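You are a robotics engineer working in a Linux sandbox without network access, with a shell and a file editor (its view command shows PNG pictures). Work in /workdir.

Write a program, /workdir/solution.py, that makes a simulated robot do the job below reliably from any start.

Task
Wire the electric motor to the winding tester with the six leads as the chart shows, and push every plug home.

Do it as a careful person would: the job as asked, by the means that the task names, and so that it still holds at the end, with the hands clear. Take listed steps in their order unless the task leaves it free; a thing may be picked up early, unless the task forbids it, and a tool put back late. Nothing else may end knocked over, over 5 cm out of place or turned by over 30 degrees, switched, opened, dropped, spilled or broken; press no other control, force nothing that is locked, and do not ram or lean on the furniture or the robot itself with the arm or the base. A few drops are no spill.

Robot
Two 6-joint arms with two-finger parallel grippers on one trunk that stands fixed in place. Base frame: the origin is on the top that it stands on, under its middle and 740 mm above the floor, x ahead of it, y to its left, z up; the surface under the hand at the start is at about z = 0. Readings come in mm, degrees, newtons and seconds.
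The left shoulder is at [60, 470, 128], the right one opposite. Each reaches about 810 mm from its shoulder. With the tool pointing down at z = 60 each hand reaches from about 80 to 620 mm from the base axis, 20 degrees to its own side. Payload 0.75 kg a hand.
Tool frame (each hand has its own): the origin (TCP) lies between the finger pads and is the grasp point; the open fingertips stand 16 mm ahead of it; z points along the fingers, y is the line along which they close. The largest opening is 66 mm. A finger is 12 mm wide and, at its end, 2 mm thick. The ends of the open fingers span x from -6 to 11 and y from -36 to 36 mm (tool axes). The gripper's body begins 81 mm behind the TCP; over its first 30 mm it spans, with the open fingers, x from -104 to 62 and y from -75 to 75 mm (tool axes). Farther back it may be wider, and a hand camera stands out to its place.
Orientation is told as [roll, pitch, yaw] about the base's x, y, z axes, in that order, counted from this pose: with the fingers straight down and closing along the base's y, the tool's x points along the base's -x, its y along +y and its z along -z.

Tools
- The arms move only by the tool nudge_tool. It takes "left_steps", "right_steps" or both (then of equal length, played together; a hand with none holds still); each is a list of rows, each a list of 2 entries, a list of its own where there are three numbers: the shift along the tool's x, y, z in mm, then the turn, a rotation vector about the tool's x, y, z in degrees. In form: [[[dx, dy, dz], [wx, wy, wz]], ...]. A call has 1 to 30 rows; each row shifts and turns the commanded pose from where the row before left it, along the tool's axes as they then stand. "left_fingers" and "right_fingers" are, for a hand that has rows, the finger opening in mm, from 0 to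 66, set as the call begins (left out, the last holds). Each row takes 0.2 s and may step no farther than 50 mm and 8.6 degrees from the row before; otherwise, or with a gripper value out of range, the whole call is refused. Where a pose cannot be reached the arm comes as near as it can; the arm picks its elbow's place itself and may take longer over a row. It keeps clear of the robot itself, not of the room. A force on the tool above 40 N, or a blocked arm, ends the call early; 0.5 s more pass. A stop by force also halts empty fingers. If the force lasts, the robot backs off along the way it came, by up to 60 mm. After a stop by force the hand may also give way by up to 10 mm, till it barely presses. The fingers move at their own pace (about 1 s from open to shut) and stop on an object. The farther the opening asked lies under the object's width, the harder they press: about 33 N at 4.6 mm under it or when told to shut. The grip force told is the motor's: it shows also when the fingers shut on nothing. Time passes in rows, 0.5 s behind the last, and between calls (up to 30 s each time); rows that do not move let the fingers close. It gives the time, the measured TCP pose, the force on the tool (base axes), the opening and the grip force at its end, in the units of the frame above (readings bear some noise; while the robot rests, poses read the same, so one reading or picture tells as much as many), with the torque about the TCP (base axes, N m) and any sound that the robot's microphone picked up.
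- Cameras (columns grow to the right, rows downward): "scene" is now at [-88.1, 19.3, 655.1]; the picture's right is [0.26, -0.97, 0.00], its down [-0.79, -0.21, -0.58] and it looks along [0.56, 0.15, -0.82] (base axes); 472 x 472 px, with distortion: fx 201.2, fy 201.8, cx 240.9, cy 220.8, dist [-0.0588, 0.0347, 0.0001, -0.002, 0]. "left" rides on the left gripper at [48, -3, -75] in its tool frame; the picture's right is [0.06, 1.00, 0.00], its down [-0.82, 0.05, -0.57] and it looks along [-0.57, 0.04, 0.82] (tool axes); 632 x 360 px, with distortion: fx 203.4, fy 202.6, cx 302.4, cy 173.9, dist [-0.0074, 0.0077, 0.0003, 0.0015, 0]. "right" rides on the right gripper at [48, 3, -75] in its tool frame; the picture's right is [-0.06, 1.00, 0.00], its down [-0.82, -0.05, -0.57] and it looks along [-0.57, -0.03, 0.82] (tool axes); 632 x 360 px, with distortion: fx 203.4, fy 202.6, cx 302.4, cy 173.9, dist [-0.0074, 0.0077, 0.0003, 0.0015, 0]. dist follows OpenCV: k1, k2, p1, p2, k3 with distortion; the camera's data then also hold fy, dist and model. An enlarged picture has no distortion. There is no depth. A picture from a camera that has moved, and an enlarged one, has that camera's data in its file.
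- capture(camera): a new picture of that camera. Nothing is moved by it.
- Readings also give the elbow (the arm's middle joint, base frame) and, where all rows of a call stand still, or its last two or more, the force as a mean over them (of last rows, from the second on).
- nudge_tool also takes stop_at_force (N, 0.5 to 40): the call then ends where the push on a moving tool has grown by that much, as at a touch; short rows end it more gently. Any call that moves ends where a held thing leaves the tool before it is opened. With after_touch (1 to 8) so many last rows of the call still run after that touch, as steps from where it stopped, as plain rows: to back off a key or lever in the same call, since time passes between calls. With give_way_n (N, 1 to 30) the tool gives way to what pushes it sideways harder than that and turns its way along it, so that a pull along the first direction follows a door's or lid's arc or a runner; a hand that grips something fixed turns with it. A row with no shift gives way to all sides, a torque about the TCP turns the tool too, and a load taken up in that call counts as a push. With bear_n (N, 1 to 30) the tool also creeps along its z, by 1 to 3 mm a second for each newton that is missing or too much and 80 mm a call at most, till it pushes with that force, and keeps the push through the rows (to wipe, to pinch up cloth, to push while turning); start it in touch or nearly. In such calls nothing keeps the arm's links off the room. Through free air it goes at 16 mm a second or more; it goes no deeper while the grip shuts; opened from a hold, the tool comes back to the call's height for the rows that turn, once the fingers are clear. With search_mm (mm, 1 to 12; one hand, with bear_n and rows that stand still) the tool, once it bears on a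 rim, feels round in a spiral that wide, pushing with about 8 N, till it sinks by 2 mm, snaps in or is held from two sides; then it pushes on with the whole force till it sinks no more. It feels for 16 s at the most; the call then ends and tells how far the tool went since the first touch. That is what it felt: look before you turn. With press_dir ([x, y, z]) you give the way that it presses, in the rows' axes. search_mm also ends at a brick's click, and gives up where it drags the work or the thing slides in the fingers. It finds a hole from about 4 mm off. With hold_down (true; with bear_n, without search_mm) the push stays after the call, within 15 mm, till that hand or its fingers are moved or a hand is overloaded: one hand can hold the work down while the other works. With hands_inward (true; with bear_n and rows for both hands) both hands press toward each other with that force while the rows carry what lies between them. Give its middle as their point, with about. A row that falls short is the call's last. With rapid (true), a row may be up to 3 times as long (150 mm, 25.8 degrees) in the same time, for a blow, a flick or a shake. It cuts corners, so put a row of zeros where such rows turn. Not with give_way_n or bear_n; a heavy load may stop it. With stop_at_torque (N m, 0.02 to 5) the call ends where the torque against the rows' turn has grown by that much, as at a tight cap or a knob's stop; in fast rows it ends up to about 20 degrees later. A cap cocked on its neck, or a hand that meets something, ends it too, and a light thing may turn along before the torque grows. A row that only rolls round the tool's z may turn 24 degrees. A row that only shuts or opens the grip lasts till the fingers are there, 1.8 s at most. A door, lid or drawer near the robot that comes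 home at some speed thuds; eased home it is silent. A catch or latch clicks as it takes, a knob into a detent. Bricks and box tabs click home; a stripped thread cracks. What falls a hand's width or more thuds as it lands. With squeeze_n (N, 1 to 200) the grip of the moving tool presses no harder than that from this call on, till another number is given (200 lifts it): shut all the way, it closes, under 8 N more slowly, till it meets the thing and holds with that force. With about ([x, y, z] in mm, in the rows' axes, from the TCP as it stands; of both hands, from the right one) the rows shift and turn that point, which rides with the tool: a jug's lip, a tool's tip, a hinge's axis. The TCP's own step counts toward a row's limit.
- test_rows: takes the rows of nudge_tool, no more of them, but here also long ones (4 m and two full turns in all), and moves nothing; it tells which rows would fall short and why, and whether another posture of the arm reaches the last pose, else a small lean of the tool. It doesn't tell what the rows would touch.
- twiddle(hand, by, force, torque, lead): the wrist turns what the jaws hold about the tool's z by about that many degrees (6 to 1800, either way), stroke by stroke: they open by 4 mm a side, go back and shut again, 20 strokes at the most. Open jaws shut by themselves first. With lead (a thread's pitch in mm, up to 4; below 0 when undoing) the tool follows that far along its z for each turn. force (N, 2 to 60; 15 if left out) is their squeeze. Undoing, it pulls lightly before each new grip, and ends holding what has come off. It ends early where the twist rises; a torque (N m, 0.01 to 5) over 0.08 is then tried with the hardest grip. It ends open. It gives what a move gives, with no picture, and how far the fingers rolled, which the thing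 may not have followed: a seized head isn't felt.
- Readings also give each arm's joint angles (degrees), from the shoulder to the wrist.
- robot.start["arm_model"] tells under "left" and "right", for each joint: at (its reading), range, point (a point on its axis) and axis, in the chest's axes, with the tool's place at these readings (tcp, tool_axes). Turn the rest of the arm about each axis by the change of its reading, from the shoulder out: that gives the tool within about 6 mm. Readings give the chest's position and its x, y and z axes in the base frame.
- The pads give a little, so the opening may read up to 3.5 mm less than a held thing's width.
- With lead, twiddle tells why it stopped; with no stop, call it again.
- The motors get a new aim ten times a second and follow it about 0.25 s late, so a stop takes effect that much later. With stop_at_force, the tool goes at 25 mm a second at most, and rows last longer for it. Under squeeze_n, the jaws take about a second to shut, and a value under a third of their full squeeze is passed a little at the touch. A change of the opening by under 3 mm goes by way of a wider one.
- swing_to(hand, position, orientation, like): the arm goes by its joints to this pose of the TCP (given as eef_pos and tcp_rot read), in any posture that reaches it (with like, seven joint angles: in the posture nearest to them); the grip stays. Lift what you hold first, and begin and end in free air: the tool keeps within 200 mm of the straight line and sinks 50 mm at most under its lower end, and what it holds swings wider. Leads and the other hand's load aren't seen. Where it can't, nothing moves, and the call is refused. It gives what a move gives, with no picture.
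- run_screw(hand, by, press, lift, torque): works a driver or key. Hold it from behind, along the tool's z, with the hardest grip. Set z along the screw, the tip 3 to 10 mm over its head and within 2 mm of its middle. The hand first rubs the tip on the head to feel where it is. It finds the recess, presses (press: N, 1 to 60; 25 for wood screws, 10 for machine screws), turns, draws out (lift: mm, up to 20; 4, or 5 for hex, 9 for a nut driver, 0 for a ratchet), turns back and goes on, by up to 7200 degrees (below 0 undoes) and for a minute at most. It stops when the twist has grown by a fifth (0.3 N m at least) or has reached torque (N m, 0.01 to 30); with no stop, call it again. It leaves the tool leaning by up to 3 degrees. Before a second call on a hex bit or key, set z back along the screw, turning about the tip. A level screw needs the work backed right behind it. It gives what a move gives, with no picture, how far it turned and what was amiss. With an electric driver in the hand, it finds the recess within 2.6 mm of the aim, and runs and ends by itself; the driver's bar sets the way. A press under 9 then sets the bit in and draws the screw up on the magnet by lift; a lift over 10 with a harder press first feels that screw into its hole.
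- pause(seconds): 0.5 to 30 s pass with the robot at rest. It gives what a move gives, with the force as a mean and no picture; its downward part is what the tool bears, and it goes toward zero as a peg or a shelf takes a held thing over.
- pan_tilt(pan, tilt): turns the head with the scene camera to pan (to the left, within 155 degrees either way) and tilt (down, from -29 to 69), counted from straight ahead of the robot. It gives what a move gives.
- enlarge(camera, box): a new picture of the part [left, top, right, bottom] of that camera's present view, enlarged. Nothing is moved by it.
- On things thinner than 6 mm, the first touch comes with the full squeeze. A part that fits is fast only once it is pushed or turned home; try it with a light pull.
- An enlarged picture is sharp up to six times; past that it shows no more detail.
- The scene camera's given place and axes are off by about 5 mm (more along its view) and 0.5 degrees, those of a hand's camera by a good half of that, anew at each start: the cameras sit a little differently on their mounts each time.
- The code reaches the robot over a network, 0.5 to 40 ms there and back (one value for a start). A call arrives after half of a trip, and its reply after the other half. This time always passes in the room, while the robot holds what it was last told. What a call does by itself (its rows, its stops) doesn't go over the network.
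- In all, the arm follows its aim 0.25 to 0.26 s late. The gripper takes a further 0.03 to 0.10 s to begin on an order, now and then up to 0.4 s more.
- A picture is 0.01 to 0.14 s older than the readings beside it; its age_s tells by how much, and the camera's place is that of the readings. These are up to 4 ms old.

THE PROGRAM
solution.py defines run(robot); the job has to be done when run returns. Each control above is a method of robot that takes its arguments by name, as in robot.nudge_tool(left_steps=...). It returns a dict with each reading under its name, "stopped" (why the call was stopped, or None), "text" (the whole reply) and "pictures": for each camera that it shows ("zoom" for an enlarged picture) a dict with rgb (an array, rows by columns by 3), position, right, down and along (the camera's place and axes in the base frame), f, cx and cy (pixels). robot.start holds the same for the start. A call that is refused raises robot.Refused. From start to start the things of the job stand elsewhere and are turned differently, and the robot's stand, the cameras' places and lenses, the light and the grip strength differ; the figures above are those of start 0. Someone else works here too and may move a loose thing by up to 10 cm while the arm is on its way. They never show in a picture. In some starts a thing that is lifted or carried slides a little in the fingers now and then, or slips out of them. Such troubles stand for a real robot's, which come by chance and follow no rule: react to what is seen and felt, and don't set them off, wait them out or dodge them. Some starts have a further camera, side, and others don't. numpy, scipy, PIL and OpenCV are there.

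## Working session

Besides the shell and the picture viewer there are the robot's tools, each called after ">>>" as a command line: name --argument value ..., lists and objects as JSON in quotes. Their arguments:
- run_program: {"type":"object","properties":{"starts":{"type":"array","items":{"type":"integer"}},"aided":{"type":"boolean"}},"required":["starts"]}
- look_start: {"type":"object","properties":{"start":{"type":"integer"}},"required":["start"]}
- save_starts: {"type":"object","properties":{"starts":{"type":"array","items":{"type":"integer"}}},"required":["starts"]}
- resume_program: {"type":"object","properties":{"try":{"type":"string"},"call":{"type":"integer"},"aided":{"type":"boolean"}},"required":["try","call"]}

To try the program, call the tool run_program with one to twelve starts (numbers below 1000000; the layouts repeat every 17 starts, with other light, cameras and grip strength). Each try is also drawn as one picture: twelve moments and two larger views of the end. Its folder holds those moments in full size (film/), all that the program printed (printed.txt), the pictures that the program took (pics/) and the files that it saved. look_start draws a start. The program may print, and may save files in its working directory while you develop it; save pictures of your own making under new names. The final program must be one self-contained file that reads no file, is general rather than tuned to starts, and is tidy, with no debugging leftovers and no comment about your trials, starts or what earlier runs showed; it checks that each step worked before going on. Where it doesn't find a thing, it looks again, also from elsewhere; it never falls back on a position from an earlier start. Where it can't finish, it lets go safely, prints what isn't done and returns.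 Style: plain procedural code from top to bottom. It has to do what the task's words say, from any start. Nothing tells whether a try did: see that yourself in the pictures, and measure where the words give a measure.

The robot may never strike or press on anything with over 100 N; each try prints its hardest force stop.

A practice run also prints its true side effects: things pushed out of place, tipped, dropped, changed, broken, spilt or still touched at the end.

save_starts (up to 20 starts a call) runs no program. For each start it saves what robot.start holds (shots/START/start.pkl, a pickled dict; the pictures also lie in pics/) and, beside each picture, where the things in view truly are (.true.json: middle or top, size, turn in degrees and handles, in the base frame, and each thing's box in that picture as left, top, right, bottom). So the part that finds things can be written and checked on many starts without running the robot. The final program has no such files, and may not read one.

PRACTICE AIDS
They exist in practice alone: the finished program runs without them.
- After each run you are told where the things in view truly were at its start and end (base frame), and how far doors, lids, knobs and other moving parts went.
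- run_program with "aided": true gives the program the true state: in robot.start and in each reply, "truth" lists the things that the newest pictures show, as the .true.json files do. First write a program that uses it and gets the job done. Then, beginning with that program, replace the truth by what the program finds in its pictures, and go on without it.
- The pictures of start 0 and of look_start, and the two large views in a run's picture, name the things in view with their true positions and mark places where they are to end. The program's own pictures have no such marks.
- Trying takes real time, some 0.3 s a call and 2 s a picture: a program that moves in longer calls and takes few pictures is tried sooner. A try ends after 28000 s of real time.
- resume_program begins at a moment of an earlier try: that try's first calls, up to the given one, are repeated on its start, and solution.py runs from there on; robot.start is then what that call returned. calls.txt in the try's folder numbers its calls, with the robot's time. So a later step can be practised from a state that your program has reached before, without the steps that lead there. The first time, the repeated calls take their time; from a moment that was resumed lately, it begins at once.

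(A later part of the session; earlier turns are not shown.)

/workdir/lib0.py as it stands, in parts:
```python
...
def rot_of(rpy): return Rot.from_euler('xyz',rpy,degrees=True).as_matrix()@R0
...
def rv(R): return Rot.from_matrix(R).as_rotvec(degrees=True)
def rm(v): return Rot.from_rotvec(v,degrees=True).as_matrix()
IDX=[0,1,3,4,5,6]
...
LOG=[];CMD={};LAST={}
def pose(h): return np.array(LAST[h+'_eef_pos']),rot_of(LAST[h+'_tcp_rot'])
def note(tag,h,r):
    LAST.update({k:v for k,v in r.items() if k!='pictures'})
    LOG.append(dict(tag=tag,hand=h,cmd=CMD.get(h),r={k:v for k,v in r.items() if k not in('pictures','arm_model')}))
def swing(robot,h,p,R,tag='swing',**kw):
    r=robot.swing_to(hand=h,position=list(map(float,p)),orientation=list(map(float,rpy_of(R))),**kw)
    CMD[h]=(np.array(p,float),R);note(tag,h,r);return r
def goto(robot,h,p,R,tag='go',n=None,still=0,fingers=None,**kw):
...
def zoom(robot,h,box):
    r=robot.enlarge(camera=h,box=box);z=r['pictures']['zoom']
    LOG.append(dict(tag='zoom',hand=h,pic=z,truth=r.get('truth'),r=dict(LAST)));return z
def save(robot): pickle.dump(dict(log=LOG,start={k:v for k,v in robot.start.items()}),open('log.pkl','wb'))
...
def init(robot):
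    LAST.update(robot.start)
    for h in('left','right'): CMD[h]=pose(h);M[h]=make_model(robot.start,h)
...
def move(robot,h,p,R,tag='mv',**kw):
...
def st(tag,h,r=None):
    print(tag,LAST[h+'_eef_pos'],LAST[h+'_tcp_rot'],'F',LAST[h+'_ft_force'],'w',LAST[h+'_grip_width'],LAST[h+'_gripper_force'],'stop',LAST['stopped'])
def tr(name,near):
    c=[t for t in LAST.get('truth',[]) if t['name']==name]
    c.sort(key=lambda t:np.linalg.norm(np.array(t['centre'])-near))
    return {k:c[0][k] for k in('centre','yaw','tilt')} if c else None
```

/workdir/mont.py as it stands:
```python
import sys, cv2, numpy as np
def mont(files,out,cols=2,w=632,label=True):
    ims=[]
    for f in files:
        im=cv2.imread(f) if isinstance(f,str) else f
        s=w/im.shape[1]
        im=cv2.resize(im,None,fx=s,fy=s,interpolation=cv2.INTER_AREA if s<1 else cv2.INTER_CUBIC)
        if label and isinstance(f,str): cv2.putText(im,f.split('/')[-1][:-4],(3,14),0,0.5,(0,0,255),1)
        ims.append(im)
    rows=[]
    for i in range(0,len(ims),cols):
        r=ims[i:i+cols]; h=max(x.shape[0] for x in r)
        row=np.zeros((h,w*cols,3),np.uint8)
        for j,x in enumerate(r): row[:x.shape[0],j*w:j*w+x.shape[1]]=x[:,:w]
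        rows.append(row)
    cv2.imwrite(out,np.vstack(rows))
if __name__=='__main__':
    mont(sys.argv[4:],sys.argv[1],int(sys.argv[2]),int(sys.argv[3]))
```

>>> run_program --starts '[1]' --aided true

```text
start 1: the program ran to its end; ended at 45 s after 51 calls; force stops 0; side effects: wi brown lead b is still touched; picture: runs/006_start1/film.png
truly, at the start (base frame, mm): grey lead middle [163.0, -51.0, 2.0]; grey plug middle [202.0, 228.0, 6.0], turned 171.0 degrees; grey plug middle [123.0, -329.0, 6.0], turned 171.0 degrees; red lead middle [217.0, 44.0, 2.0]; red plug middle [250.0, 323.0, 6.0], turned 172.0 degrees; red plug middle [185.0, -235.0, 6.0], turned 172.0 degrees; brown lead middle [270.0, 28.0, 2.0]; brown plug middle [282.0, 308.0, 6.0], turned 177.0 degrees; brown plug middle [261.0, -253.0, 6.0], turned 177.0 degrees; blue lead middle [315.0, -16.0, 2.0]; blue plug middle [319.0, 265.0, 6.0], turned 178.0 degrees; blue plug middle [316.0, -298.0, 6.0], turned 179.0 degrees; black lead middle [401.0, -29.0, 2.0]; black plug middle [402.0, 252.0, 6.0], turned 179.0 degrees; black plug middle [400.0, -310.0, 6.0], turned 179.0 degrees; yellow lead middle [337.0, 61.0, 2.0]
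truly, at the end (base frame, mm): grey lead middle [163.0, -51.0, 2.0]; grey plug middle [202.0, 228.0, 6.0], turned 171.0 degrees; grey plug middle [123.0, -329.0, 6.0], turned 171.0 degrees; red lead middle [217.0, 44.0, 2.0]; red plug middle [250.0, 323.0, 6.0], turned 172.0 degrees; red plug middle [185.0, -235.0, 6.0], turned 172.0 degrees; brown lead middle [271.0, 19.0, 14.0]; brown plug middle [281.0, 300.0, 6.0], turned 175.0 degrees; brown plug middle [269.0, -257.0, 56.0], turned 116.0 degrees; blue lead middle [315.0, -16.0, 2.0]; blue plug middle [319.0, 265.0, 6.0], turned 178.0 degrees; blue plug middle [316.0, -298.0, 6.0], turned 179.0 degrees; black lead middle [401.0, -29.0, 2.0]; black plug middle [402.0, 252.0, 6.0], turned 179.0 degrees; black plug middle [400.0, -310.0, 6.0], turned 179.0 degrees; yellow lead middle [337.0, 61.0, 2.0]
[-0.7  0.4 -6.1  0.7 -0.4 -0.4  0.6 -0.7  0.1]
[ 0.9  0.8  0.4 -0.9  0.5 -1.4  0.5 -0.4  1.5]
[-1.8  0.8 -0.6 -0.3  0.4 -0.1 -0.3  0.4  0.4]
[-0.3  1.7 -1.  -0.8 -0.1 -0.7 -0.3 -0.4 -0.2]
[ 0.5  1.1  1.   0.2  0.6  0.3 -0.4 -0.2 -0.6]
[ 0.4  0.7 -0.1  0.4 -0.3  0.1  0.2  0.5  0.7]
[ 0.3  0.5 -1.   0.2 -0.5 -1.   0.2 -0.5 -0.8]
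[-0.5  0.5  0.1  0.5 -0.5  0.2  0.5  0.5 -0. ]
[ 0.6 -0.3  1.7 -1.5 -0.7 -2.6  0.6 -0.2  0.5]
[ 1.5 -0.2  3.3  0.6 -1.4  1.6  0.4 -1.6  1.5]
[ 0.5 -1.2  1.3  0.2 -0.8  1.2  0.2 -0.8  1. ]
[ 0.2 -2.  -1.   1.8  0.7 -0.4  1.1  0.4 -0.2]
[[-0.17 -2.68 -0.58 -0.2   0.08 -0.01]
 [ 0.16 -0.48 -0.29 -0.26 -0.12  0.04]]
a [261.6, -243.6, 55.0] [0.4, -21.6, -93.0] F [0.1, 1.1, 1.6] w 30.0 0.2 stop None
b [261.8, -246.2, 36.3] [0.2, -21.7, -93.2] F [0.1, 1.5, 2.5] w 30.0 0.1 stop None
c [260.9, -246.4, 18.7] [0.0, -21.7, -93.0] F [0.5, 1.0, 3.3] w 30.1 0.0 stop stopped in row 1 (right hand): the force on the tool changed by as much as was asked; the commanded pose now lies on the row's line, as far along as the tool got
0, 154.8]
right_elbow: [137.1, -358.0, 402.1]
right joints allow a turn about the tool's z of: [20.0, -330.0]
chest position: [-0.0, -0.1, 128.0]
chest axes: [[1.0, 0.0, 0.0], [0.0, 1.0, 0.0], [0.0, 0.0, 1.0]]
head pan, tilt: [-3.3, 57.8]
stopped in row 1 (right hand): the force on the tool changed by as much as was asked; the commanded pose now lies on the row's line, as far along as the tool got
d [260.2, -247.9, 19.5] [-0.3, -22.2, -92.9] F [-0.9, -1.4, 0.1] w 10.7 32.7 stop None
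e [258.8, -250.1, 68.8] [-1.2, -23.6, -92.7] F [0.3, 0.1, -2.3] w 10.7 32.8 stop None
{'centre': [269.0, -257.0, 56.0], 'yaw': 117.0, 'tilt': 92}
```

```bash
cd /workdir; python3 mont.py v/a.png 3 600 runs/006_start1/pics/*zoom.png
```

```text
(no output)
```

View /workdir/v/a.png

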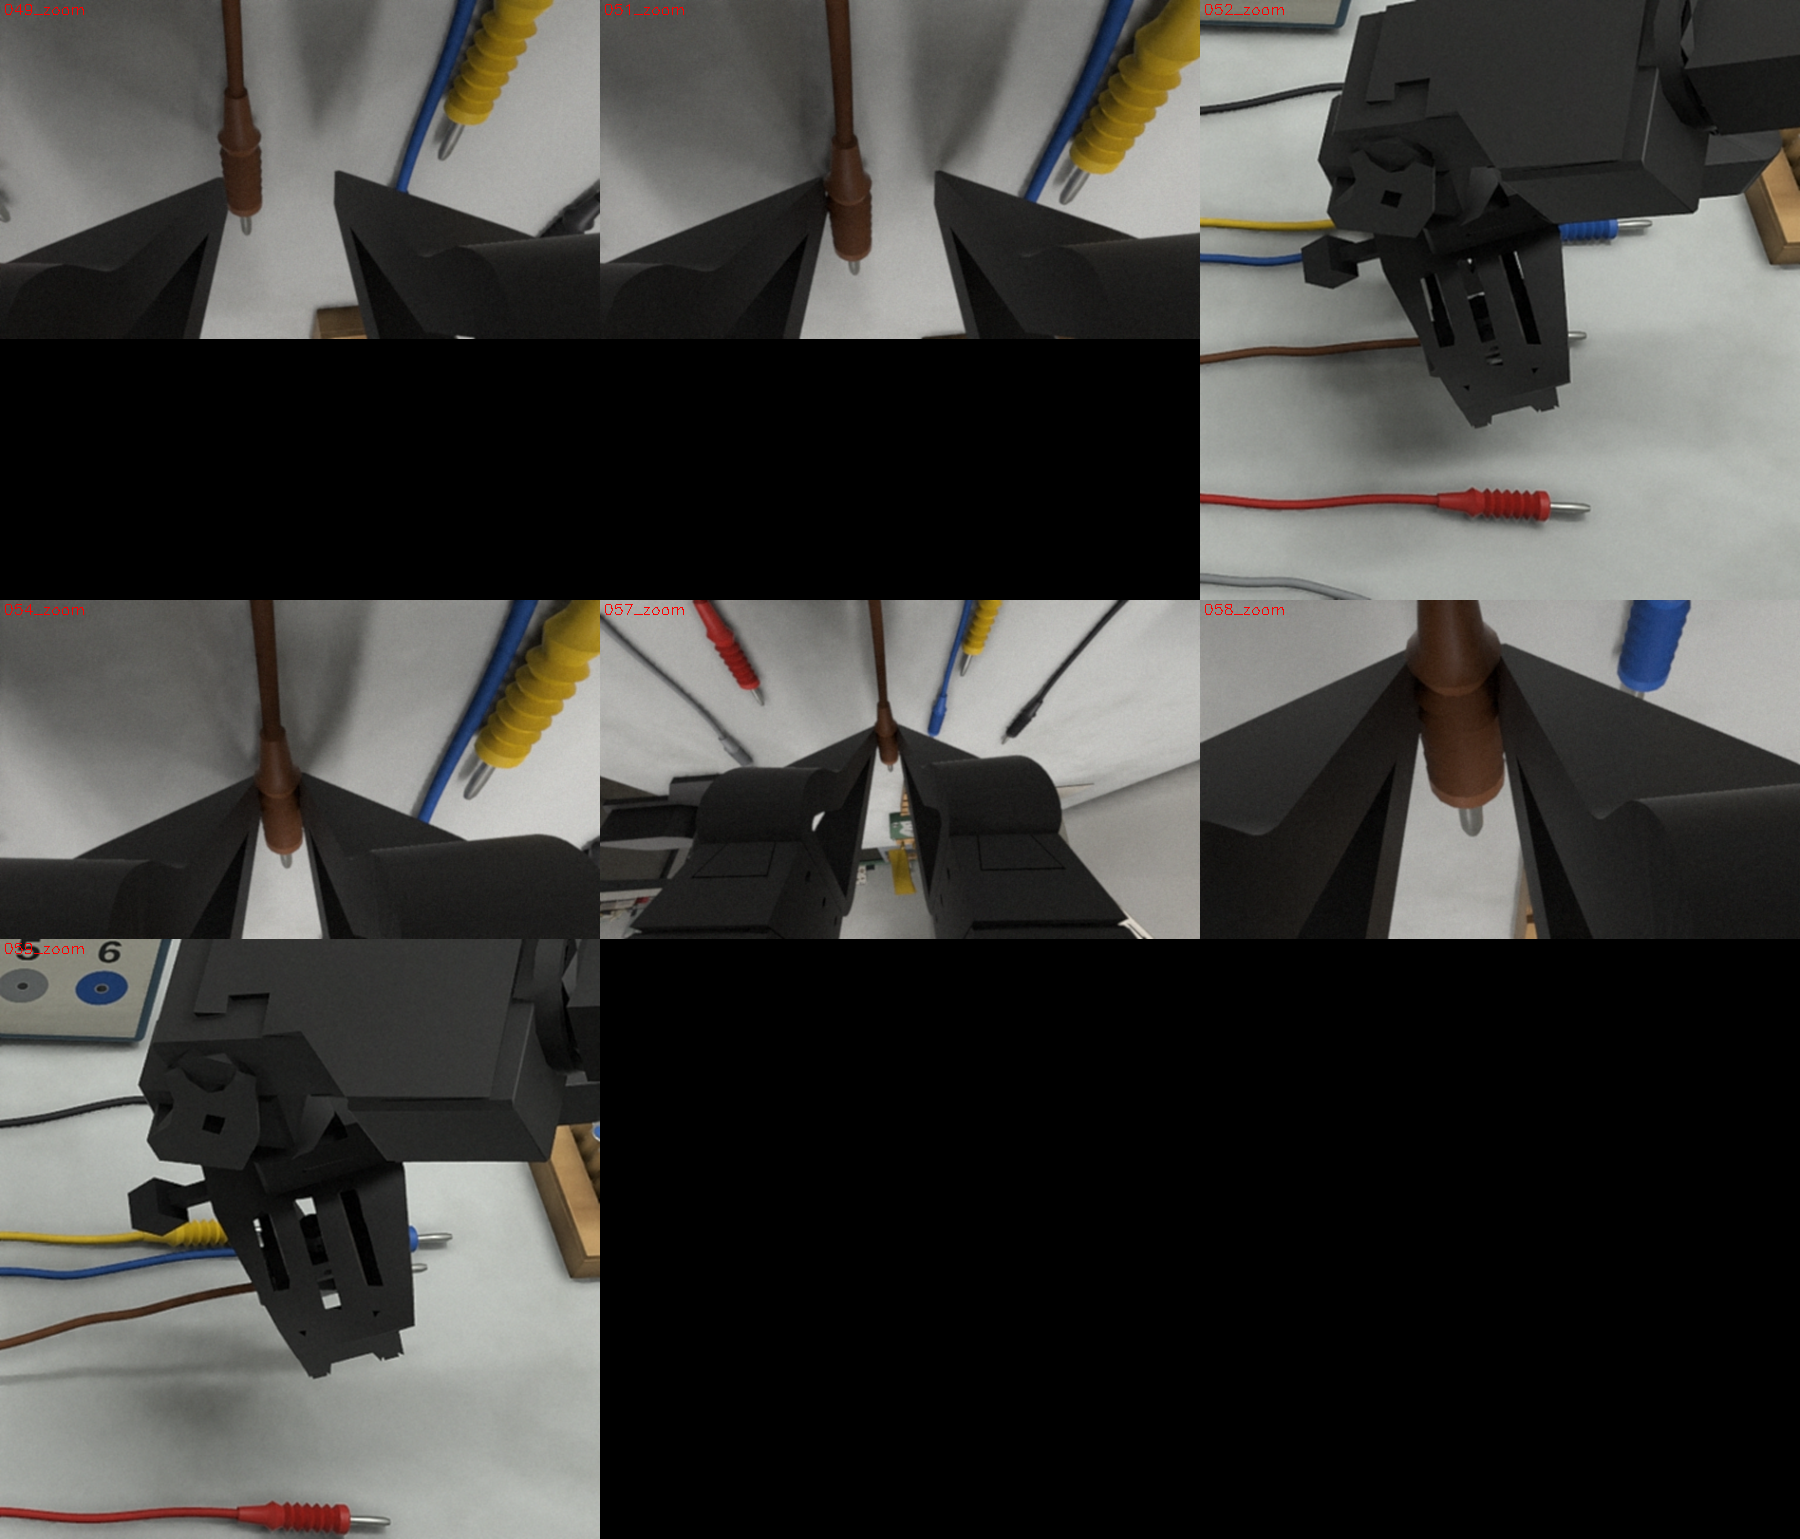

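```bash
cd /workdir
cat > e4.py <<'EOF'
def run(robot):
    init(robot);h='right'
    swing(robot,'left',[250,420,300],rot_of([0,0,0]))
    R=rm([0,0,-93])@rot_of([0,-22,0])
    swing(robot,h,[261,-240,90],R)
    move(robot,h,[257,-248,50],R,fingers=24);st('a',h)
    move(robot,h,[257,-250,30],R);st('b',h)
    r=move(robot,h,[257,-250,10],R);st('c',h)
    r=goto(robot,h,*CMD[h],fingers=0,still=4);st('d',h)
    r=goto(robot,h,CMD[h][0]+[0,0,80],CMD[h][1]);st('e',h)
    zoom(robot,h,[230,120,390,210]);print(tr('brown plug',[261,-253,60]))
    R=rm([0,0,-5])@rot_of([0,-22,0])
    move(robot,h,[380,-30,100],R);move(robot,h,[385,-20,100],R);st('f',h)
    zoom(robot,h,[0,0,632,360])
    move(robot,h,[395,5,55],R);move(robot,h,[400,5,54],R);st('g',h)
    zoom(robot,h,[0,0,632,360]);print(tr('brown plug',[400,0,60]))
    zoom(robot,h,[230,120,390,210])
    zoom(robot,'scene',[195,150,275,230])
    save(robot)
EOF
cat lib0.py e4.py > solution.py
```

```text
(no output)
```

>>> run_program --starts '[1]' --aided true

```text
start 1: the program ran to its end; ended at 13 s after 16 calls; force stops 1, the hardest at 47 N; side effects: none; picture: runs/007_start1/film.png
truly, at the start (base frame, mm): grey lead middle [163.0, -51.0, 2.0]; grey plug middle [202.0, 228.0, 6.0], turned 171.0 degrees; grey plug middle [123.0, -329.0, 6.0], turned 171.0 degrees; red lead middle [217.0, 44.0, 2.0]; red plug middle [250.0, 323.0, 6.0], turned 172.0 degrees; red plug middle [185.0, -235.0, 6.0], turned 172.0 degrees; brown lead middle [270.0, 28.0, 2.0]; brown plug middle [282.0, 308.0, 6.0], turned 177.0 degrees; brown plug middle [261.0, -253.0, 6.0], turned 177.0 degrees; blue lead middle [315.0, -16.0, 2.0]; blue plug middle [319.0, 265.0, 6.0], turned 178.0 degrees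; blue plug middle [316.0, -298.0, 6.0], turned 179.0 degrees; black lead middle [401.0, -29.0, 2.0]; black plug middle [402.0, 252.0, 6.0], turned 179.0 degrees; black plug middle [400.0, -310.0, 6.0], turned 179.0 degrees; yellow lead middle [337.0, 61.0, 2.0]
truly, at the end (base frame, mm): grey lead middle [163.0, -51.0, 2.0]; grey plug middle [202.0, 228.0, 6.0], turned 171.0 degrees; grey plug middle [123.0, -329.0, 6.0], turned 171.0 degrees; red lead middle [217.0, 44.0, 2.0]; red plug middle [250.0, 323.0, 6.0], turned 172.0 degrees; red plug middle [185.0, -235.0, 6.0], turned 172.0 degrees; brown lead middle [269.0, 27.0, 2.0]; brown plug middle [282.0, 308.0, 6.0], turned 176.0 degrees; brown plug middle [263.0, -253.0, 6.0], turned -178.0 degrees; blue lead middle [315.0, -16.0, 2.0]; blue plug middle [319.0, 265.0, 6.0], turned 178.0 degrees; blue plug middle [316.0, -298.0, 6.0], turned 179.0 degrees; black lead middle [401.0, -29.0, 2.0]; black plug middle [402.0, 252.0, 6.0], turned 179.0 degrees; black plug middle [400.0, -310.0, 6.0], turned 179.0 degrees; yellow lead middle [337.0, 61.0, 2.0]
a [256.5, -247.1, 51.6] [0.1, -21.6, -93.0] F [1.0, 1.1, 1.9] w 24.1 0.0 stop None
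b [258.1, -251.0, 30.5] [0.4, -21.7, -93.4] F [0.7, 0.1, 2.4] w 24.1 0.0 stop None
c [258.4, -250.5, 18.3] [0.4, -22.3, -92.7] F [-3.8, -3.5, 29.3] w 24.8 2.1 stop None
d [256.6, -250.6, 18.5] [0.4, -22.5, -91.9] F [3.0, 1.5, 5.2] w 20.9 0.0 stop stopped in row 1 (right hand): the force on the tool passed its limit at 47 N (the readings are from after the stop); the commanded pose is now the measured one
e [255.0, -252.1, 89.3] [-0.5, -23.4, -91.9] F [0.3, -0.1, -2.9] w 21.4 0.1 stop None
{'centre': [263.0, -253.0, 6.0], 'yaw': -178.0, 'tilt': 90}
f [380.1, -20.9, 99.8] [-0.9, -21.5, -4.5] F [-4.1, -6.8, -1.5] w 21.4 0.1 stop None
g [400.3, 5.4, 53.9] [-0.5, -21.8, -4.8] F [-4.0, -7.6, -0.5] w 21.4 0.0 stop None
{'centre': [263.0, -253.0, 6.0], 'yaw': -178.0, 'tilt': 90}
```

```bash
cd /workdir; d=$(ls -d runs/* | tail -1); python3 mont.py v/a.png 3 600 $d/pics/*zoom.png; tail -3 $d/calls.txt
```

```text
14 13.3 s enlarge
15 13.3 s enlarge
16 13.4 s enlarge
```

View /workdir/v/a.png

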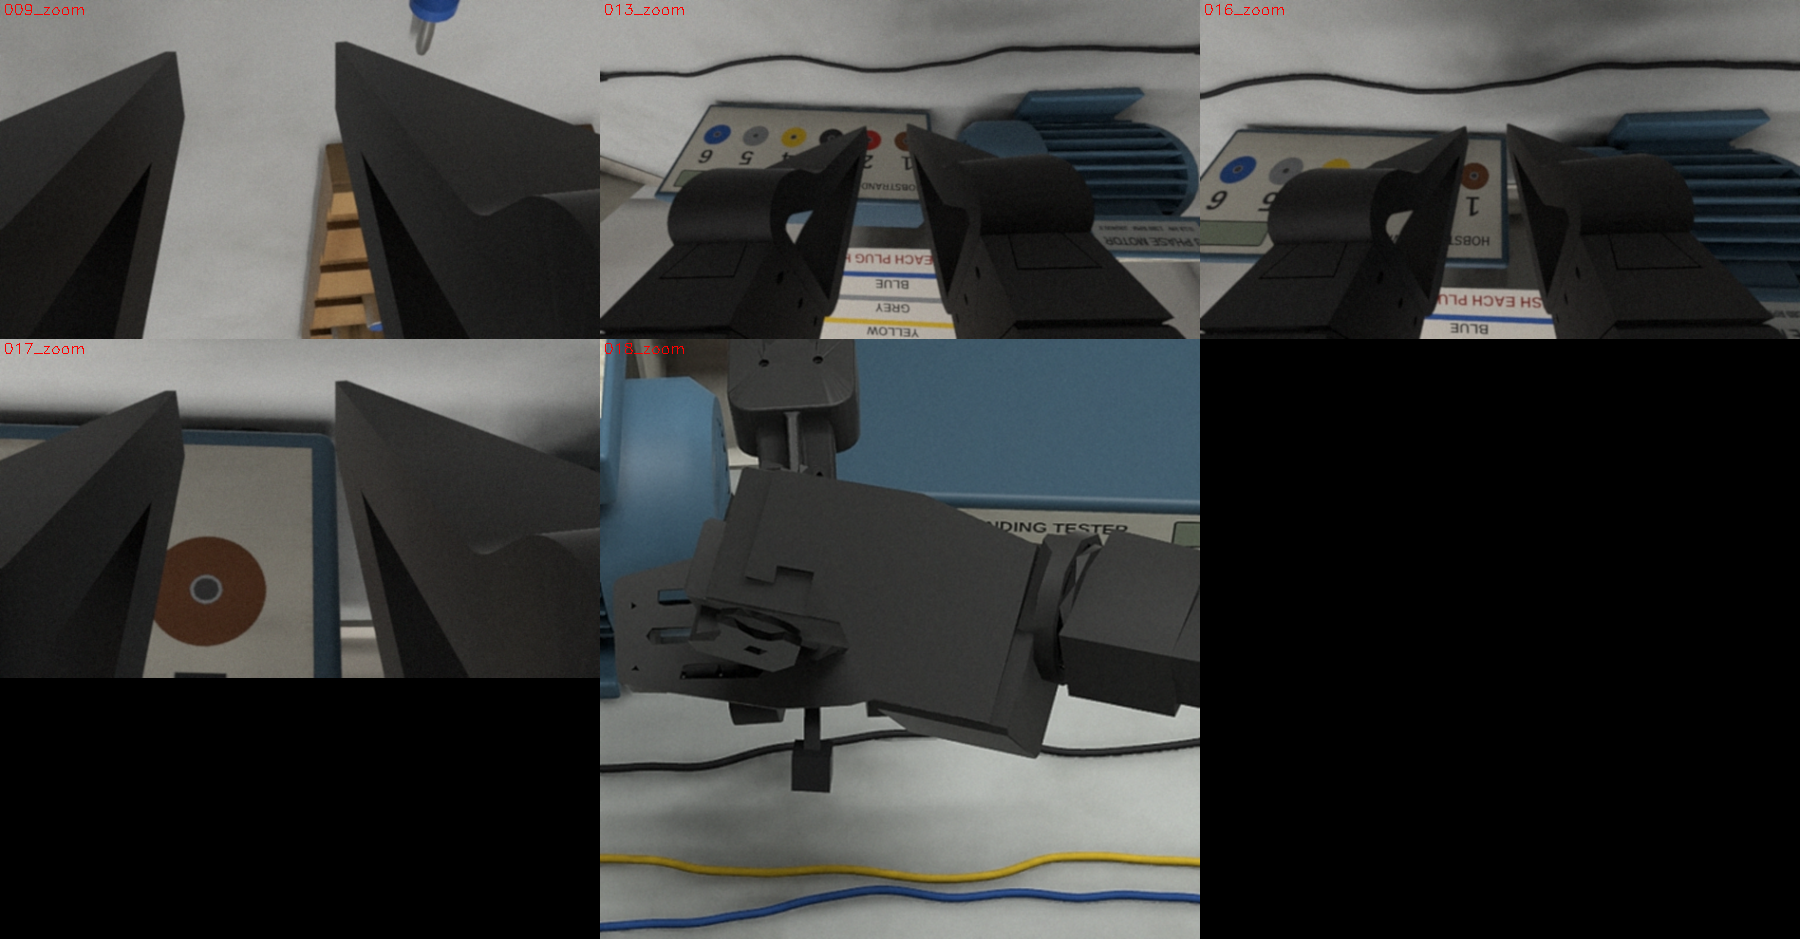

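```bash
cd /workdir
cat > vis.py <<'EOF'
from lib0 import *
import json
def load(f):
    c=json.load(open(f+'.json'));c['rgb']=cv2.imread(f+'.png')[:,:,::-1];return prep(c)
def prep(c):
    U,_,Vt=np.linalg.svd(np.c_[c['right'],c['down'],c['along']])
    return dict(img=c['rgb'].astype(np.float32),axes=U@Vt,at=np.array(c['position'],float),f=c['f'],c=np.array([c['cx'],c['cy']]))
def project(pic,pts):
    c=(pts-pic['at'])@pic['axes']
    return c[...,:2]/np.maximum(c[...,2:],1.)*pic['f']+pic['c']
def sample(img,uv,fill=0):
    uv=uv.astype(np.float32)
    return cv2.remap(img,uv[...,0],uv[...,1],cv2.INTER_LINEAR,borderMode=cv2.BORDER_CONSTANT,borderValue=(fill,)*3)
TESTER=dict(sockets=np.array([[(i-2.5)*38,0] for i in range(6)]),radius=12.3,border=(-117,117,-37,62),height=41,
    axes=np.array([[0,-1,0],[0,0,1],[-1,0,0.]]).T,ground=(125,125,113),rim=(45,70,90),
    discs=[(78,48,35),(128,28,25),(32,32,32),(138,112,18),(97,100,103),(28,55,108)],labels='1 2 3 4 5 6'.split(),label_at=25.5)
MOTOR=dict(sockets=np.array([[u,v] for v in(23,-23) for u in(-38,0,38)],float),radius=8.5,border=(-58,58,-56,40),height=146,
    axes=np.array([[0,-1,0],[1,0,0],[0,0,1.]]).T,ground=(205,203,180),rim=(75,110,135),
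    discs=[(48,52,52)]*6,labels='W2 U2 V2 U1 V1 W1'.split(),label_at=-19)
def face_template(face,k):
    u0,u1,v0,v1=face['border'];m=4;S=4
    t=np.empty((int((v1-v0+2*m)*S),int((u1-u0+2*m)*S),3),np.uint8);t[:]=face['rim'];t[m*S:-m*S,m*S:-m*S]=face['ground']
    for (u,v),col,text in zip(face['sockets'],face['discs'],face['labels']):
        x,y=int((u-u0+m)*S),int((v1-v+m)*S)
        cv2.circle(t,(x,y),int(face['radius']*S),col,-1)
        (w,h),_=cv2.getTextSize(text,0,2.4,8)
        cv2.putText(t,text,(x-w//2,int(y-face['label_at']*S+h/2-3)),0,2.4,(40,40,40),8)
    t=cv2.resize(t.astype(np.float32),None,fx=k/S,fy=k/S,interpolation=cv2.INTER_AREA)
    return cv2.GaussianBlur(t,(0,0),1.5*k),np.array([m-u0,m+v1])
def plane_view(pic,origin,ex,ey,size,k,img=None):
    """picture laid on a plane; origin is the middle"""
    w,h=int(size[0]*k),int(size[1]*k)
    o=origin-ex*(w-1)/2/k-ey*(h-1)/2/k
    K=np.array([[pic['f'],0,pic['c'][0]],[0,pic['f'],pic['c'][1]],[0,0,1]])
    H=K@pic['axes'].T@np.c_[ex/k,ey/k,o-pic['at']]
    return cv2.warpPerspective(pic['img'] if img is None else img,H,(w,h),flags=cv2.INTER_LINEAR|cv2.WARP_INVERSE_MAP),o
def search_face(pic,face,guess):
    k=0.5;t,mid=face_template(face,k);best=(-1,)
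    img=cv2.GaussianBlur(pic['img'],(0,0),1.2*pic['f']/np.linalg.norm(guess-pic['at']))
    for yaw in range(-30,31,5):
        A=rm([0,0,yaw])@face['axes']
        for s in 1.05**np.arange(-8,9):
            v,o=plane_view(pic,pic['at']+(guess-pic['at'])*s,A[:,0],-A[:,1],(520,380),k,img)
            _,sc,_,(x,y)=cv2.minMaxLoc(cv2.matchTemplate(v,t,cv2.TM_CCOEFF_NORMED))
            if sc>best[0]: best=(sc,o+A[:,0]*(x/k+mid[0])-A[:,1]*(y/k+mid[1]),A)
    return best
def face_outline(face,rings=False):
    P=[];N=[];C=[];g=np.array(face['ground'],float)
    a=np.arange(36)*np.pi/18;e=np.c_[np.cos(a),np.sin(a)]
    for s,col in zip(face['sockets'],face['discs']):
        P.append(s+e*face['radius']);N.append(e);C.append(np.tile(np.log(np.array(col)/g),(36,1)))
    u0,u1,v0,v1=face['border']
    for a,b,n in[((u0,v0),(u1,v0),(0,1)),((u0,v1),(u1,v1),(0,-1)),((u0,v0),(u0,v1),(1,0)),((u1,v0),(u1,v1),(-1,0))]:
        p=np.linspace(a,b,26)[1:-1];P.append(p);N.append(np.tile(n,(24,1)));C.append(np.tile(np.log(np.array(face['rim'])/g),(24,1)))
    z=lambda x:np.c_[np.vstack(x),np.zeros(len(np.vstack(x)))]
    return z(P),z(N),np.vstack(C)
def find_edges(pic,uv,normal,step,reach,contrast):
    """contrast: expected log(inside/outside); normal points to the outside"""
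    n=int(np.ceil(reach/0.5));g=max(2,int(round(step/0.5)))
    t=np.arange(-n-2*g,n+2*g+1)*0.5
    prof=sample(pic['img'],uv[:,None]+normal[:,None]*t[None,:,None],np.nan)
    prof=cv2.blur(np.nan_to_num(prof,nan=-1e4),(g|1,1))
    ins,out=prof[:,g:-3*g],prof[:,3*g:-g]
    ok=(ins.min(2)>-1)&(out.min(2)>-1)
    ratio=np.log(np.maximum(ins,0)+8)-np.log(np.maximum(out,0)+8)
    size=np.linalg.norm(contrast,axis=1)[:,None]
    along=np.einsum('ijk,ik->ij',ratio,contrast)/size
    across=np.sqrt(np.maximum((ratio**2).sum(2)-along**2,0))
    ok&=(along>0.35*size)&(along<1.7*size+0.1)&(across<0.12+0.3*along)
    slope=np.einsum('ijk,ik->ij',prof[:,2*g-1:-2*g-1]-prof[:,2*g+1:len(t)-2*g+1],contrast)/size
    score=np.where(ok,slope*np.exp(-0.5*(t[2*g:-2*g]/reach)**2),0)
    i=np.clip(score.argmax(1),1,2*n-1);r=np.arange(len(uv))
    a,b,c=slope[r,i-1],slope[r,i],slope[r,i+1]
    good=(score[r,i]>0)&(b>=a*0.97)&(b>=c*0.97)
    return t[i+2*g]+0.25*np.clip((a-c)/np.minimum(a-2*b+c,-1e-6),-2,2),good
def pose_step(pic,pts,normal,off,good,centre,tol,prior):
    """one robust Gauss-Newton step; prior = (matrix, vector) on [shift, turn(deg)] about centre"""
    uv=project(pic,pts);J=np.empty((len(pts),6))
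    for i,e in enumerate(np.eye(3)):
        J[:,i]=((project(pic,pts+0.01*e)-uv)*normal).sum(1)*100
        J[:,3+i]=((project(pic,pts+0.01*np.radians(np.cross(e,pts-centre)))-uv)*normal).sum(1)*100
    x=np.zeros(6)
    for c in(4*tol,2*tol,tol,tol):
        w=good/(1+((off-J@x)/c)**2)**2
        x=np.linalg.solve(J.T@(J*w[:,None])+prior[0],J.T@(w*off)+prior[1])
    return x,good&(np.abs(off-J@x)<tol)
def fit_face(pic,face,p,A,reaches=(6,6,4,3,2,1.2,1.2),stiff=(0.01,0.05)):
    P,N,C=face_outline(face);W=np.diag(np.repeat(stiff,3));tot=np.zeros(6)
    for reach in reaches:
        pts=p+P@A.T;uv=project(pic,pts);k=pic['f']/((p-pic['at'])@pic['axes'][:,2])
        tang=project(pic,pts+np.cross([0,0,1],N)@A.T*0.1)-uv;out=project(pic,pts+N@A.T*0.1)-uv
        nrm=np.c_[tang[:,1],-tang[:,0]];nrm/=np.linalg.norm(nrm,axis=1)[:,None]+1e-9;nrm*=np.sign((nrm*out).sum(1))[:,None]
        off,good=find_edges(pic,uv,nrm,max(1.5,0.6*k),max(2,reach*k),C)
        x,inl=pose_step(pic,pts,nrm,off,good,p,max(0.7,reach*k/4),(W,-W@tot))
        p=p+x[:3];A=rm(x[3:])@A;tot+=x
    pic['dbg']=(uv,nrm,off,good,inl)
    return p,A,inl
def draw(pic,scale=1):
    im=cv2.resize(pic['img'][:,:,::-1].astype(np.uint8),None,fx=scale,fy=scale,interpolation=cv2.INTER_CUBIC)
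    if 'dbg' in pic:
        uv,nrm,off,good,inl=pic['dbg']
        for a,n,o,g,i in zip(uv,nrm,off,good,inl):
            if np.abs(a).max()>5000: continue
            q=a+n*o if g else a
            cv2.circle(im,tuple(int(v) for v in((q+.5)*scale-.5)*8),6,(0,255,0) if i else (0,0,255) if g else (255,0,255),-1,cv2.LINE_AA,3)
    return im
EOF
cat > t1.py <<'EOF'
from vis import *
from mont import mont
ims=[]
for f,face,g in[('005_start1/pics/004',MOTOR,(490,160,146)),('003_start1/pics/006',MOTOR,(490,160,146)),('005_start1/pics/005',TESTER,(450,-80,41)),('005_start1/pics/007',TESTER,(450,-80,41)),('005_start1/pics/010',TESTER,(450,-80,41)),('005_start1/pics/011',TESTER,(450,-80,41)),('005_start1/pics/013',TESTER,(450,-80,41)),('007_start1/pics/013',TESTER,(450,-80,41))]:
    pic=load('runs/'+f+'_zoom');t=time.time()
    sc,p,A=search_face(pic,face,np.array(g,float));t1=time.time()-t
    p2,A2,inl=fit_face(pic,face,p,A)
    uv,nrm,off,good,_=pic['dbg'];k=pic['f']/((p2-pic['at'])@pic['axes'][:,2])
    print(f,'%.2f %.1fs'%(sc,t1),p,p2,rv(A2@face['axes'].T),inl.sum(),'rms %.2f'%np.std(off[inl]),np.array([np.median(off[a:b][good[a:b]])/k if good[a:b].sum()>3 else np.nan for a,b in zip([0,36,72,108,144,180,216,240,264,288],[36,72,108,144,180,216,240,264,288,312])]))
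    ims.append(draw(pic))
mont(ims,'v/a.png',3,632)
EOF
python3 t1.py
```

```text
005_start1/pics/004 0.95 1.7s [495. 165. 146.] [495.17 166.23 146.55] [ 0.06  0.44 -0.03] 312 rms 0.08 [-0.06 -0.05 -0.04 -0.05 -0.05 -0.05 -0.02 -0.07 -0.03 -0.03]
003_start1/pics/006 0.57 2.1s [505. 159. 146.] [504.49 160.63 148.43] [-2.33  1.22  1.9 ] 259 rms 0.08 [ 0.01  0.    0.    0.02  0.02  0.07  0.03 -0.04 -0.04  0.04]
005_start1/pics/005 0.88 1.8s [448.95 -91.95  28.  ] [449.34 -91.33  28.4 ] [-0.04 -0.64 -5.53] 312 rms 0.16 [ 0.1   0.09  0.09  0.05  0.12  0.11  0.15  0.04 -0.06 -0.03]
005_start1/pics/007 0.40 1.8s [507.97 -76.98 109.52] [494.72 -78.05 111.6 ] [  1.15   1.87 -12.28] 31 rms 0.24 [-0.23   nan  0.2    nan   nan   nan  0.     nan   nan   nan]
005_start1/pics/010 0.49 1.9s [ 450.97 -118.     20.8 ] [ 448.61 -114.74   24.3 ] [  1.85   3.39 -11.01] 267 rms 0.24 [-0.1  -0.11 -0.16 -0.14  0.1  -0.06 -0.05  0.4  -0.64 -0.04]
005_start1/pics/011 0.43 2.1s [ 448.24 -115.34   22.8 ] [ 448.4  -114.59   24.66] [  2.01   3.76 -10.92] 219 rms 0.24 [ 0.05  0.    0.01  0.06  0.13  0.02  0.09   nan -0.24   nan]
005_start1/pics/013 0.36 2.0s [ 458.84 -112.47   14.35] [ 449.72 -109.27   28.59] [  2.04   4.67 -11.25] 221 rms 0.26 [  nan  0.04 -0.06 -0.05  0.04 -0.08  0.09  0.34   nan  0.04]
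007_start1/pics/013 0.33 1.9s [409.6  -88.4  -47.53] [401.94 -86.04 -37.57] [ -0.18  -3.52 -13.04] 16 rms 0.27 [-0.04   nan -0.09   nan -0.18   nan   nan   nan   nan   nan]
```

View /workdir/v/a.png

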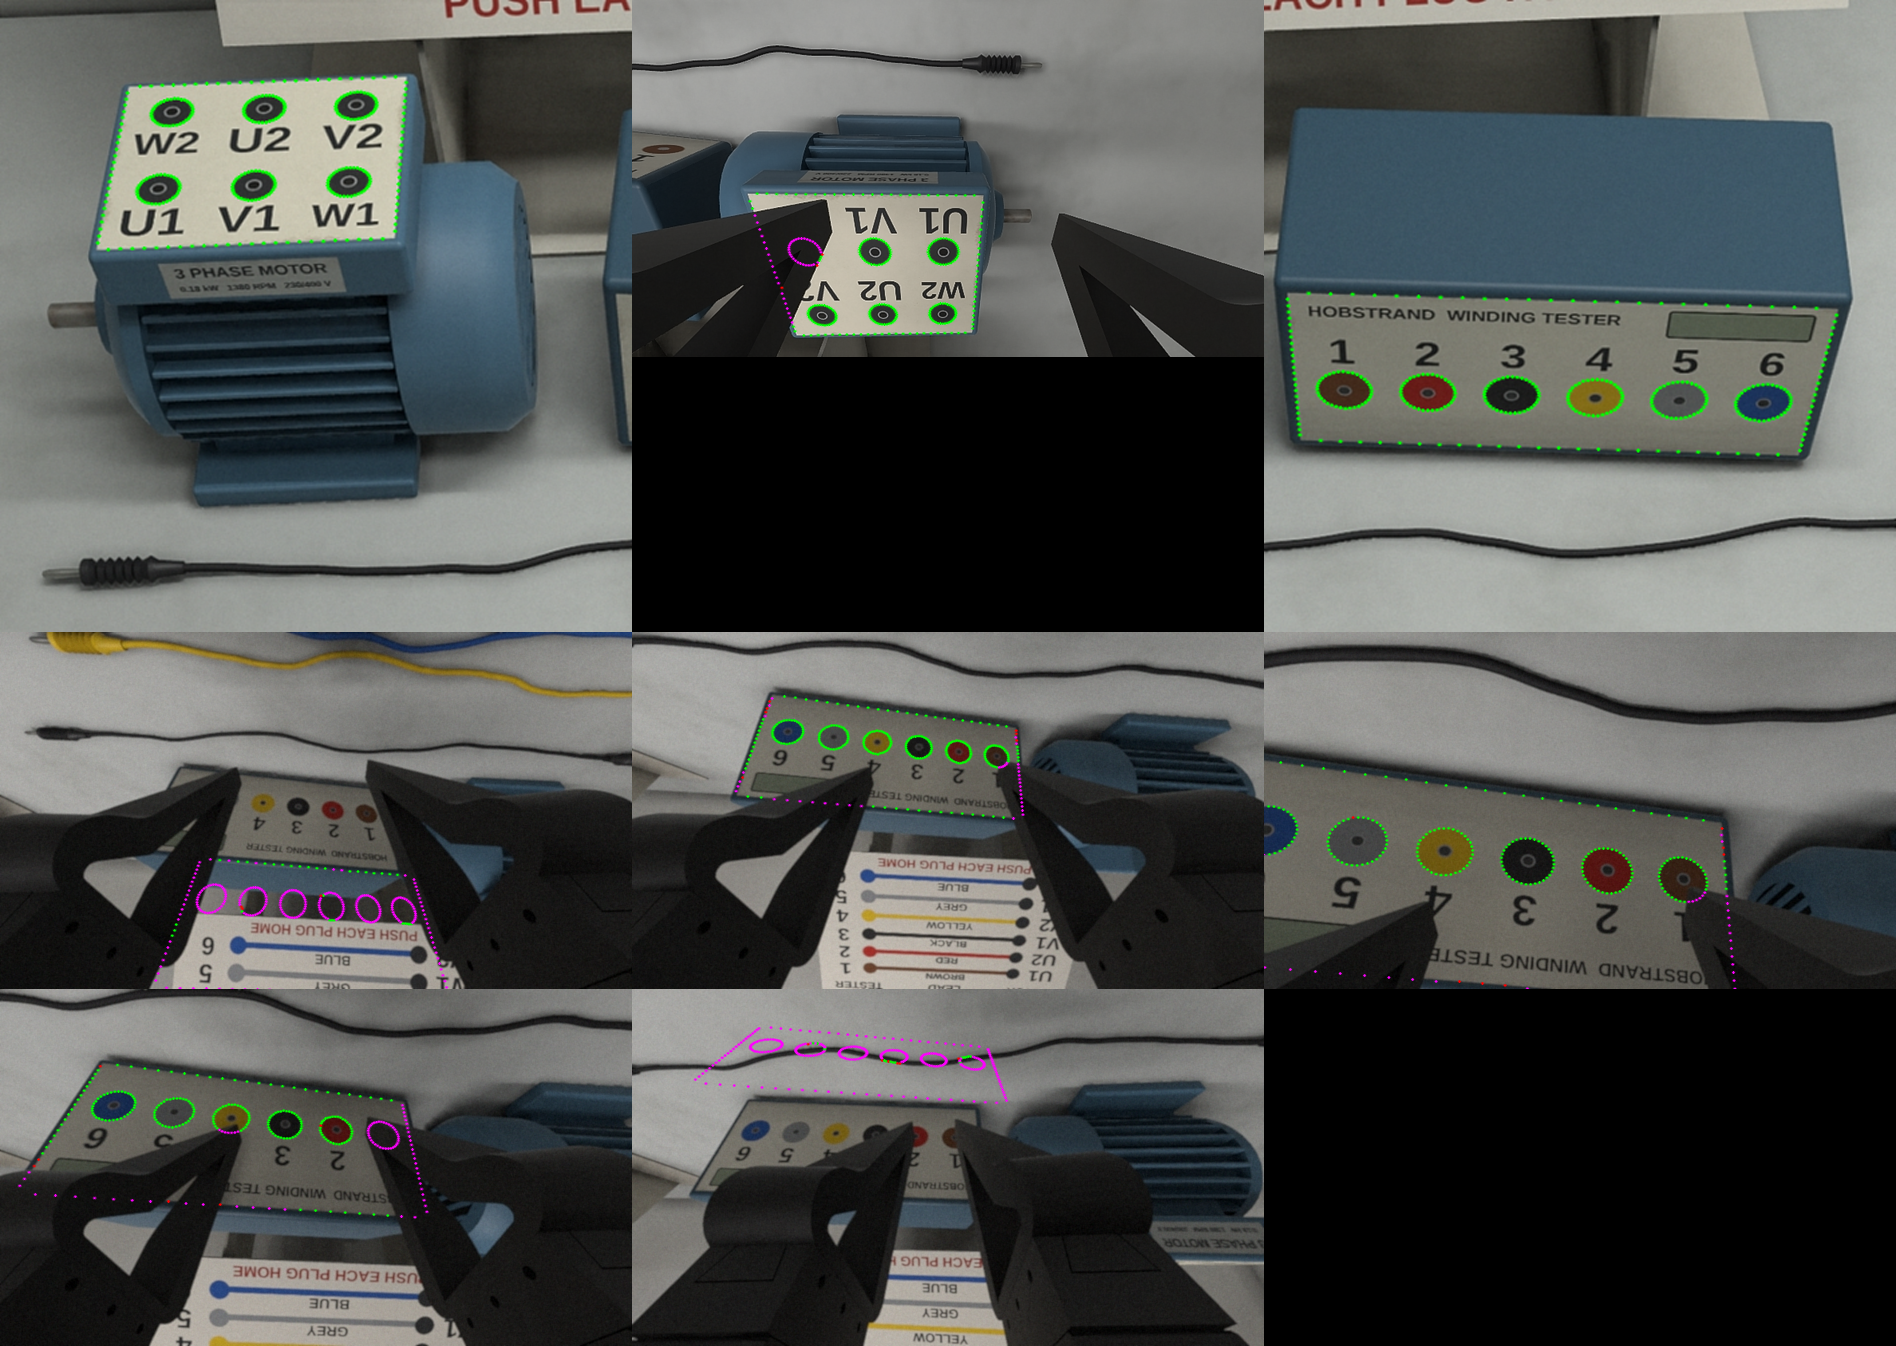

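```bash
cd /workdir
cat > kin.py <<'EOF'
def Rz(a): c,s=np.cos(np.radians(a)),np.sin(np.radians(a));return np.array([[c,-s,0],[s,c,0],[0,0,1]])
def Ry(a): c,s=np.cos(np.radians(a)),np.sin(np.radians(a));return np.array([[c,0,s],[0,1,0],[-s,0,c]])
SH={'left':np.array([60,470,128.]),'right':np.array([60,-470,128.])};L1,L2,L3,BEND=305.94,300.,200.,11.31
MIR={'left':np.array([-1,1,1,-1,1,-1]),'right':np.ones(6)}
LIM=np.array([[-175,-104,2,-175,-105,-175],[175,70,178,175,126,175.]])
def FK(h,q,full=False):
    A=Rz(q[0]);e=SH[h]+L1*(A@Ry(q[1]+BEND))[:,2];B=A@Ry(q[1]+q[2]);w=e+L2*B[:,2];C=B@Rz(q[3]);R=C@Ry(q[4])@Rz(q[5]);p=w+L3*R[:,2]
    if full: return p,R,np.array([SH[h],SH[h],e,w,w,w]),np.array([A[:,2],A[:,1],A[:,1],B[:,2],C[:,1],R[:,2]])
    return p,R
def IKS(h,p,R):
    d=p-L3*R[:,2]-SH[h];r=np.linalg.norm(d)
    if not 60<r<L1+L2-1: return []
    q1=np.degrees(np.arctan2(d[1],d[0]));t=np.degrees(np.arctan2(np.hypot(d[0],d[1]),d[2]))
    up=t-np.degrees(np.arccos((L1**2+r*r-L2**2)/(2*L1*r)));fo=t+np.degrees(np.arccos((L2**2+r*r-L1**2)/(2*L2*r)))
    W=(Rz(q1)@Ry(fo)).T@R;out=[]
    for s in(1,-1):
        out.append(np.array([q1,up-BEND,fo-up+BEND,*np.degrees([np.arctan2(s*W[1,2],s*W[0,2]),s*np.arccos(np.clip(W[2,2],-1,1)),np.arctan2(s*W[2,1],-s*W[2,0])])]))
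    return out
def IK(h,p,R,near,margin=3):
    c=[q for q in IKS(h,np.array(p,float),R) if (q>LIM[0]+margin).all() and (q<LIM[1]-margin).all()]
    return min(c,key=lambda q:np.abs(q-near).sum()) if c else None
def Q(h): return IK(h,*pose(h),np.array(LAST[h+'_joint angles'])[IDX]*MIR[h],-5)
def travel(robot,h,q,tag='travel',fingers=None,still=0):
    q0=IK(h,*CMD[h],Q(h),-5);n=1
    while True:
        P=[FK(h,q0+(q-q0)*i/n) for i in range(n+1)]
        rows=[[(a[1].T@(b[0]-a[0])).tolist(),rv(a[1].T@b[1]).tolist()] for a,b in zip(P,P[1:])]
        if max(np.linalg.norm(r[0]) for r in rows)<49 and max(np.linalg.norm(r[1]) for r in rows)<8.5: break
        n+=1
    rows+=[[[0,0,0],[0,0,0]]]*still
    for i in range(0,len(rows),30):
        kw={h+'_steps':rows[i:i+30]}
        if fingers is not None: kw[h+'_fingers']=fingers
        r=robot.nudge_tool(**kw)
        if r['stopped']: print('STOP',r['stopped']);CMD[h]=P[-1];note(tag,h,r);CMD[h]=pose(h);return r
    CMD[h]=P[-1];note(tag,h,r);return r
CAM={h:(np.array([48,s*3,-75.]),) for h,s in(('left',-1),('right',1))}
def view_pose(target,dist,tilt,yaw,roll=0,ang=8):
    """tool pose whose camera sees target at ang degrees from tool z (towards -x)"""
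    R=Rz(yaw)@rm([roll,0,0])@Ry(180-tilt);d=R@np.array([-np.sin(np.radians(ang)),0,np.cos(np.radians(ang))])
    return np.array(target)-dist*d-R@np.array([48,0,-75.]),R
def boxat(h,target,half):
    p,R=pose(h);c=(np.array(target)-p)@R-CAM[h][0];s=-1 if h=='left' else 1
    ax=np.array([[-s*.06,1,0],[-.82,-s*.05,-.57],[-.57,-s*.035,.82]]);c=ax@c
    u,v=302+203*c[0]/c[2],174+203*c[1]/c[2];w=np.clip(203*half/c[2],53,316);hh=w*.565
    u=np.clip(u,w,632-w);v=np.clip(v,hh,360-hh)
    return [int(u-w),int(v-hh),int(u+w),int(v+hh)]
EOF
cat > e5.py <<'EOF'
def run(robot):
    init(robot);rng=np.random.default_rng(1)
    for h in('left','right'):
        print(Q(h),FK(h,np.array(LAST[h+'_joint angles'])[IDX]*MIR[h])[0]-pose(h)[0])
    park={'left':IK('left',[280,470,330],Ry(180),np.zeros(6)),'right':IK('right',[280,-470,330],Ry(180),np.zeros(6))}
    for h in park: travel(robot,h,park[h])
    for h,name,tg in(('left','motor',[500,160,146]),('right','tester',[455,-90,50]),('left','tester',[455,-90,50])):
        k=0
        while k<(16 if (h,name)!=('left','tester') else 5):
            if name=='motor': p,R=view_pose(tg,rng.uniform(170,300),rng.uniform(-5,55),rng.uniform(-100,60),rng.uniform(-20,20))
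            else: p,R=view_pose(tg,rng.uniform(200,400),rng.uniform(15,65),rng.uniform(-40,40),rng.uniform(-20,20))
            q=IK(h,p,R,Q(h),8)
            if q is None or abs(q[3])>100 or q[4]<15 or p[2]<(230 if h=='left' else 130) or p[0]>510 or p[0]<180: continue
            q0=Q(h)
            path=np.array([FK(h,q0+(q-q0)*t)[0] for t in np.linspace(0,1,10)])
            if path[:,2].min()<(220 if h=='left' else 120) or path[:,0].max()>520: continue
            travel(robot,h,q,still=2);zoom(robot,h,boxat(h,tg,150 if name=='motor' else 170));LOG[-1]['name']=name;k+=1
        if h=='right' or name=='motor': travel(robot,h,park[h])
    save(robot)
EOF
cat lib0.py kin.py e5.py > solution.py
```

```text
(no output)
```

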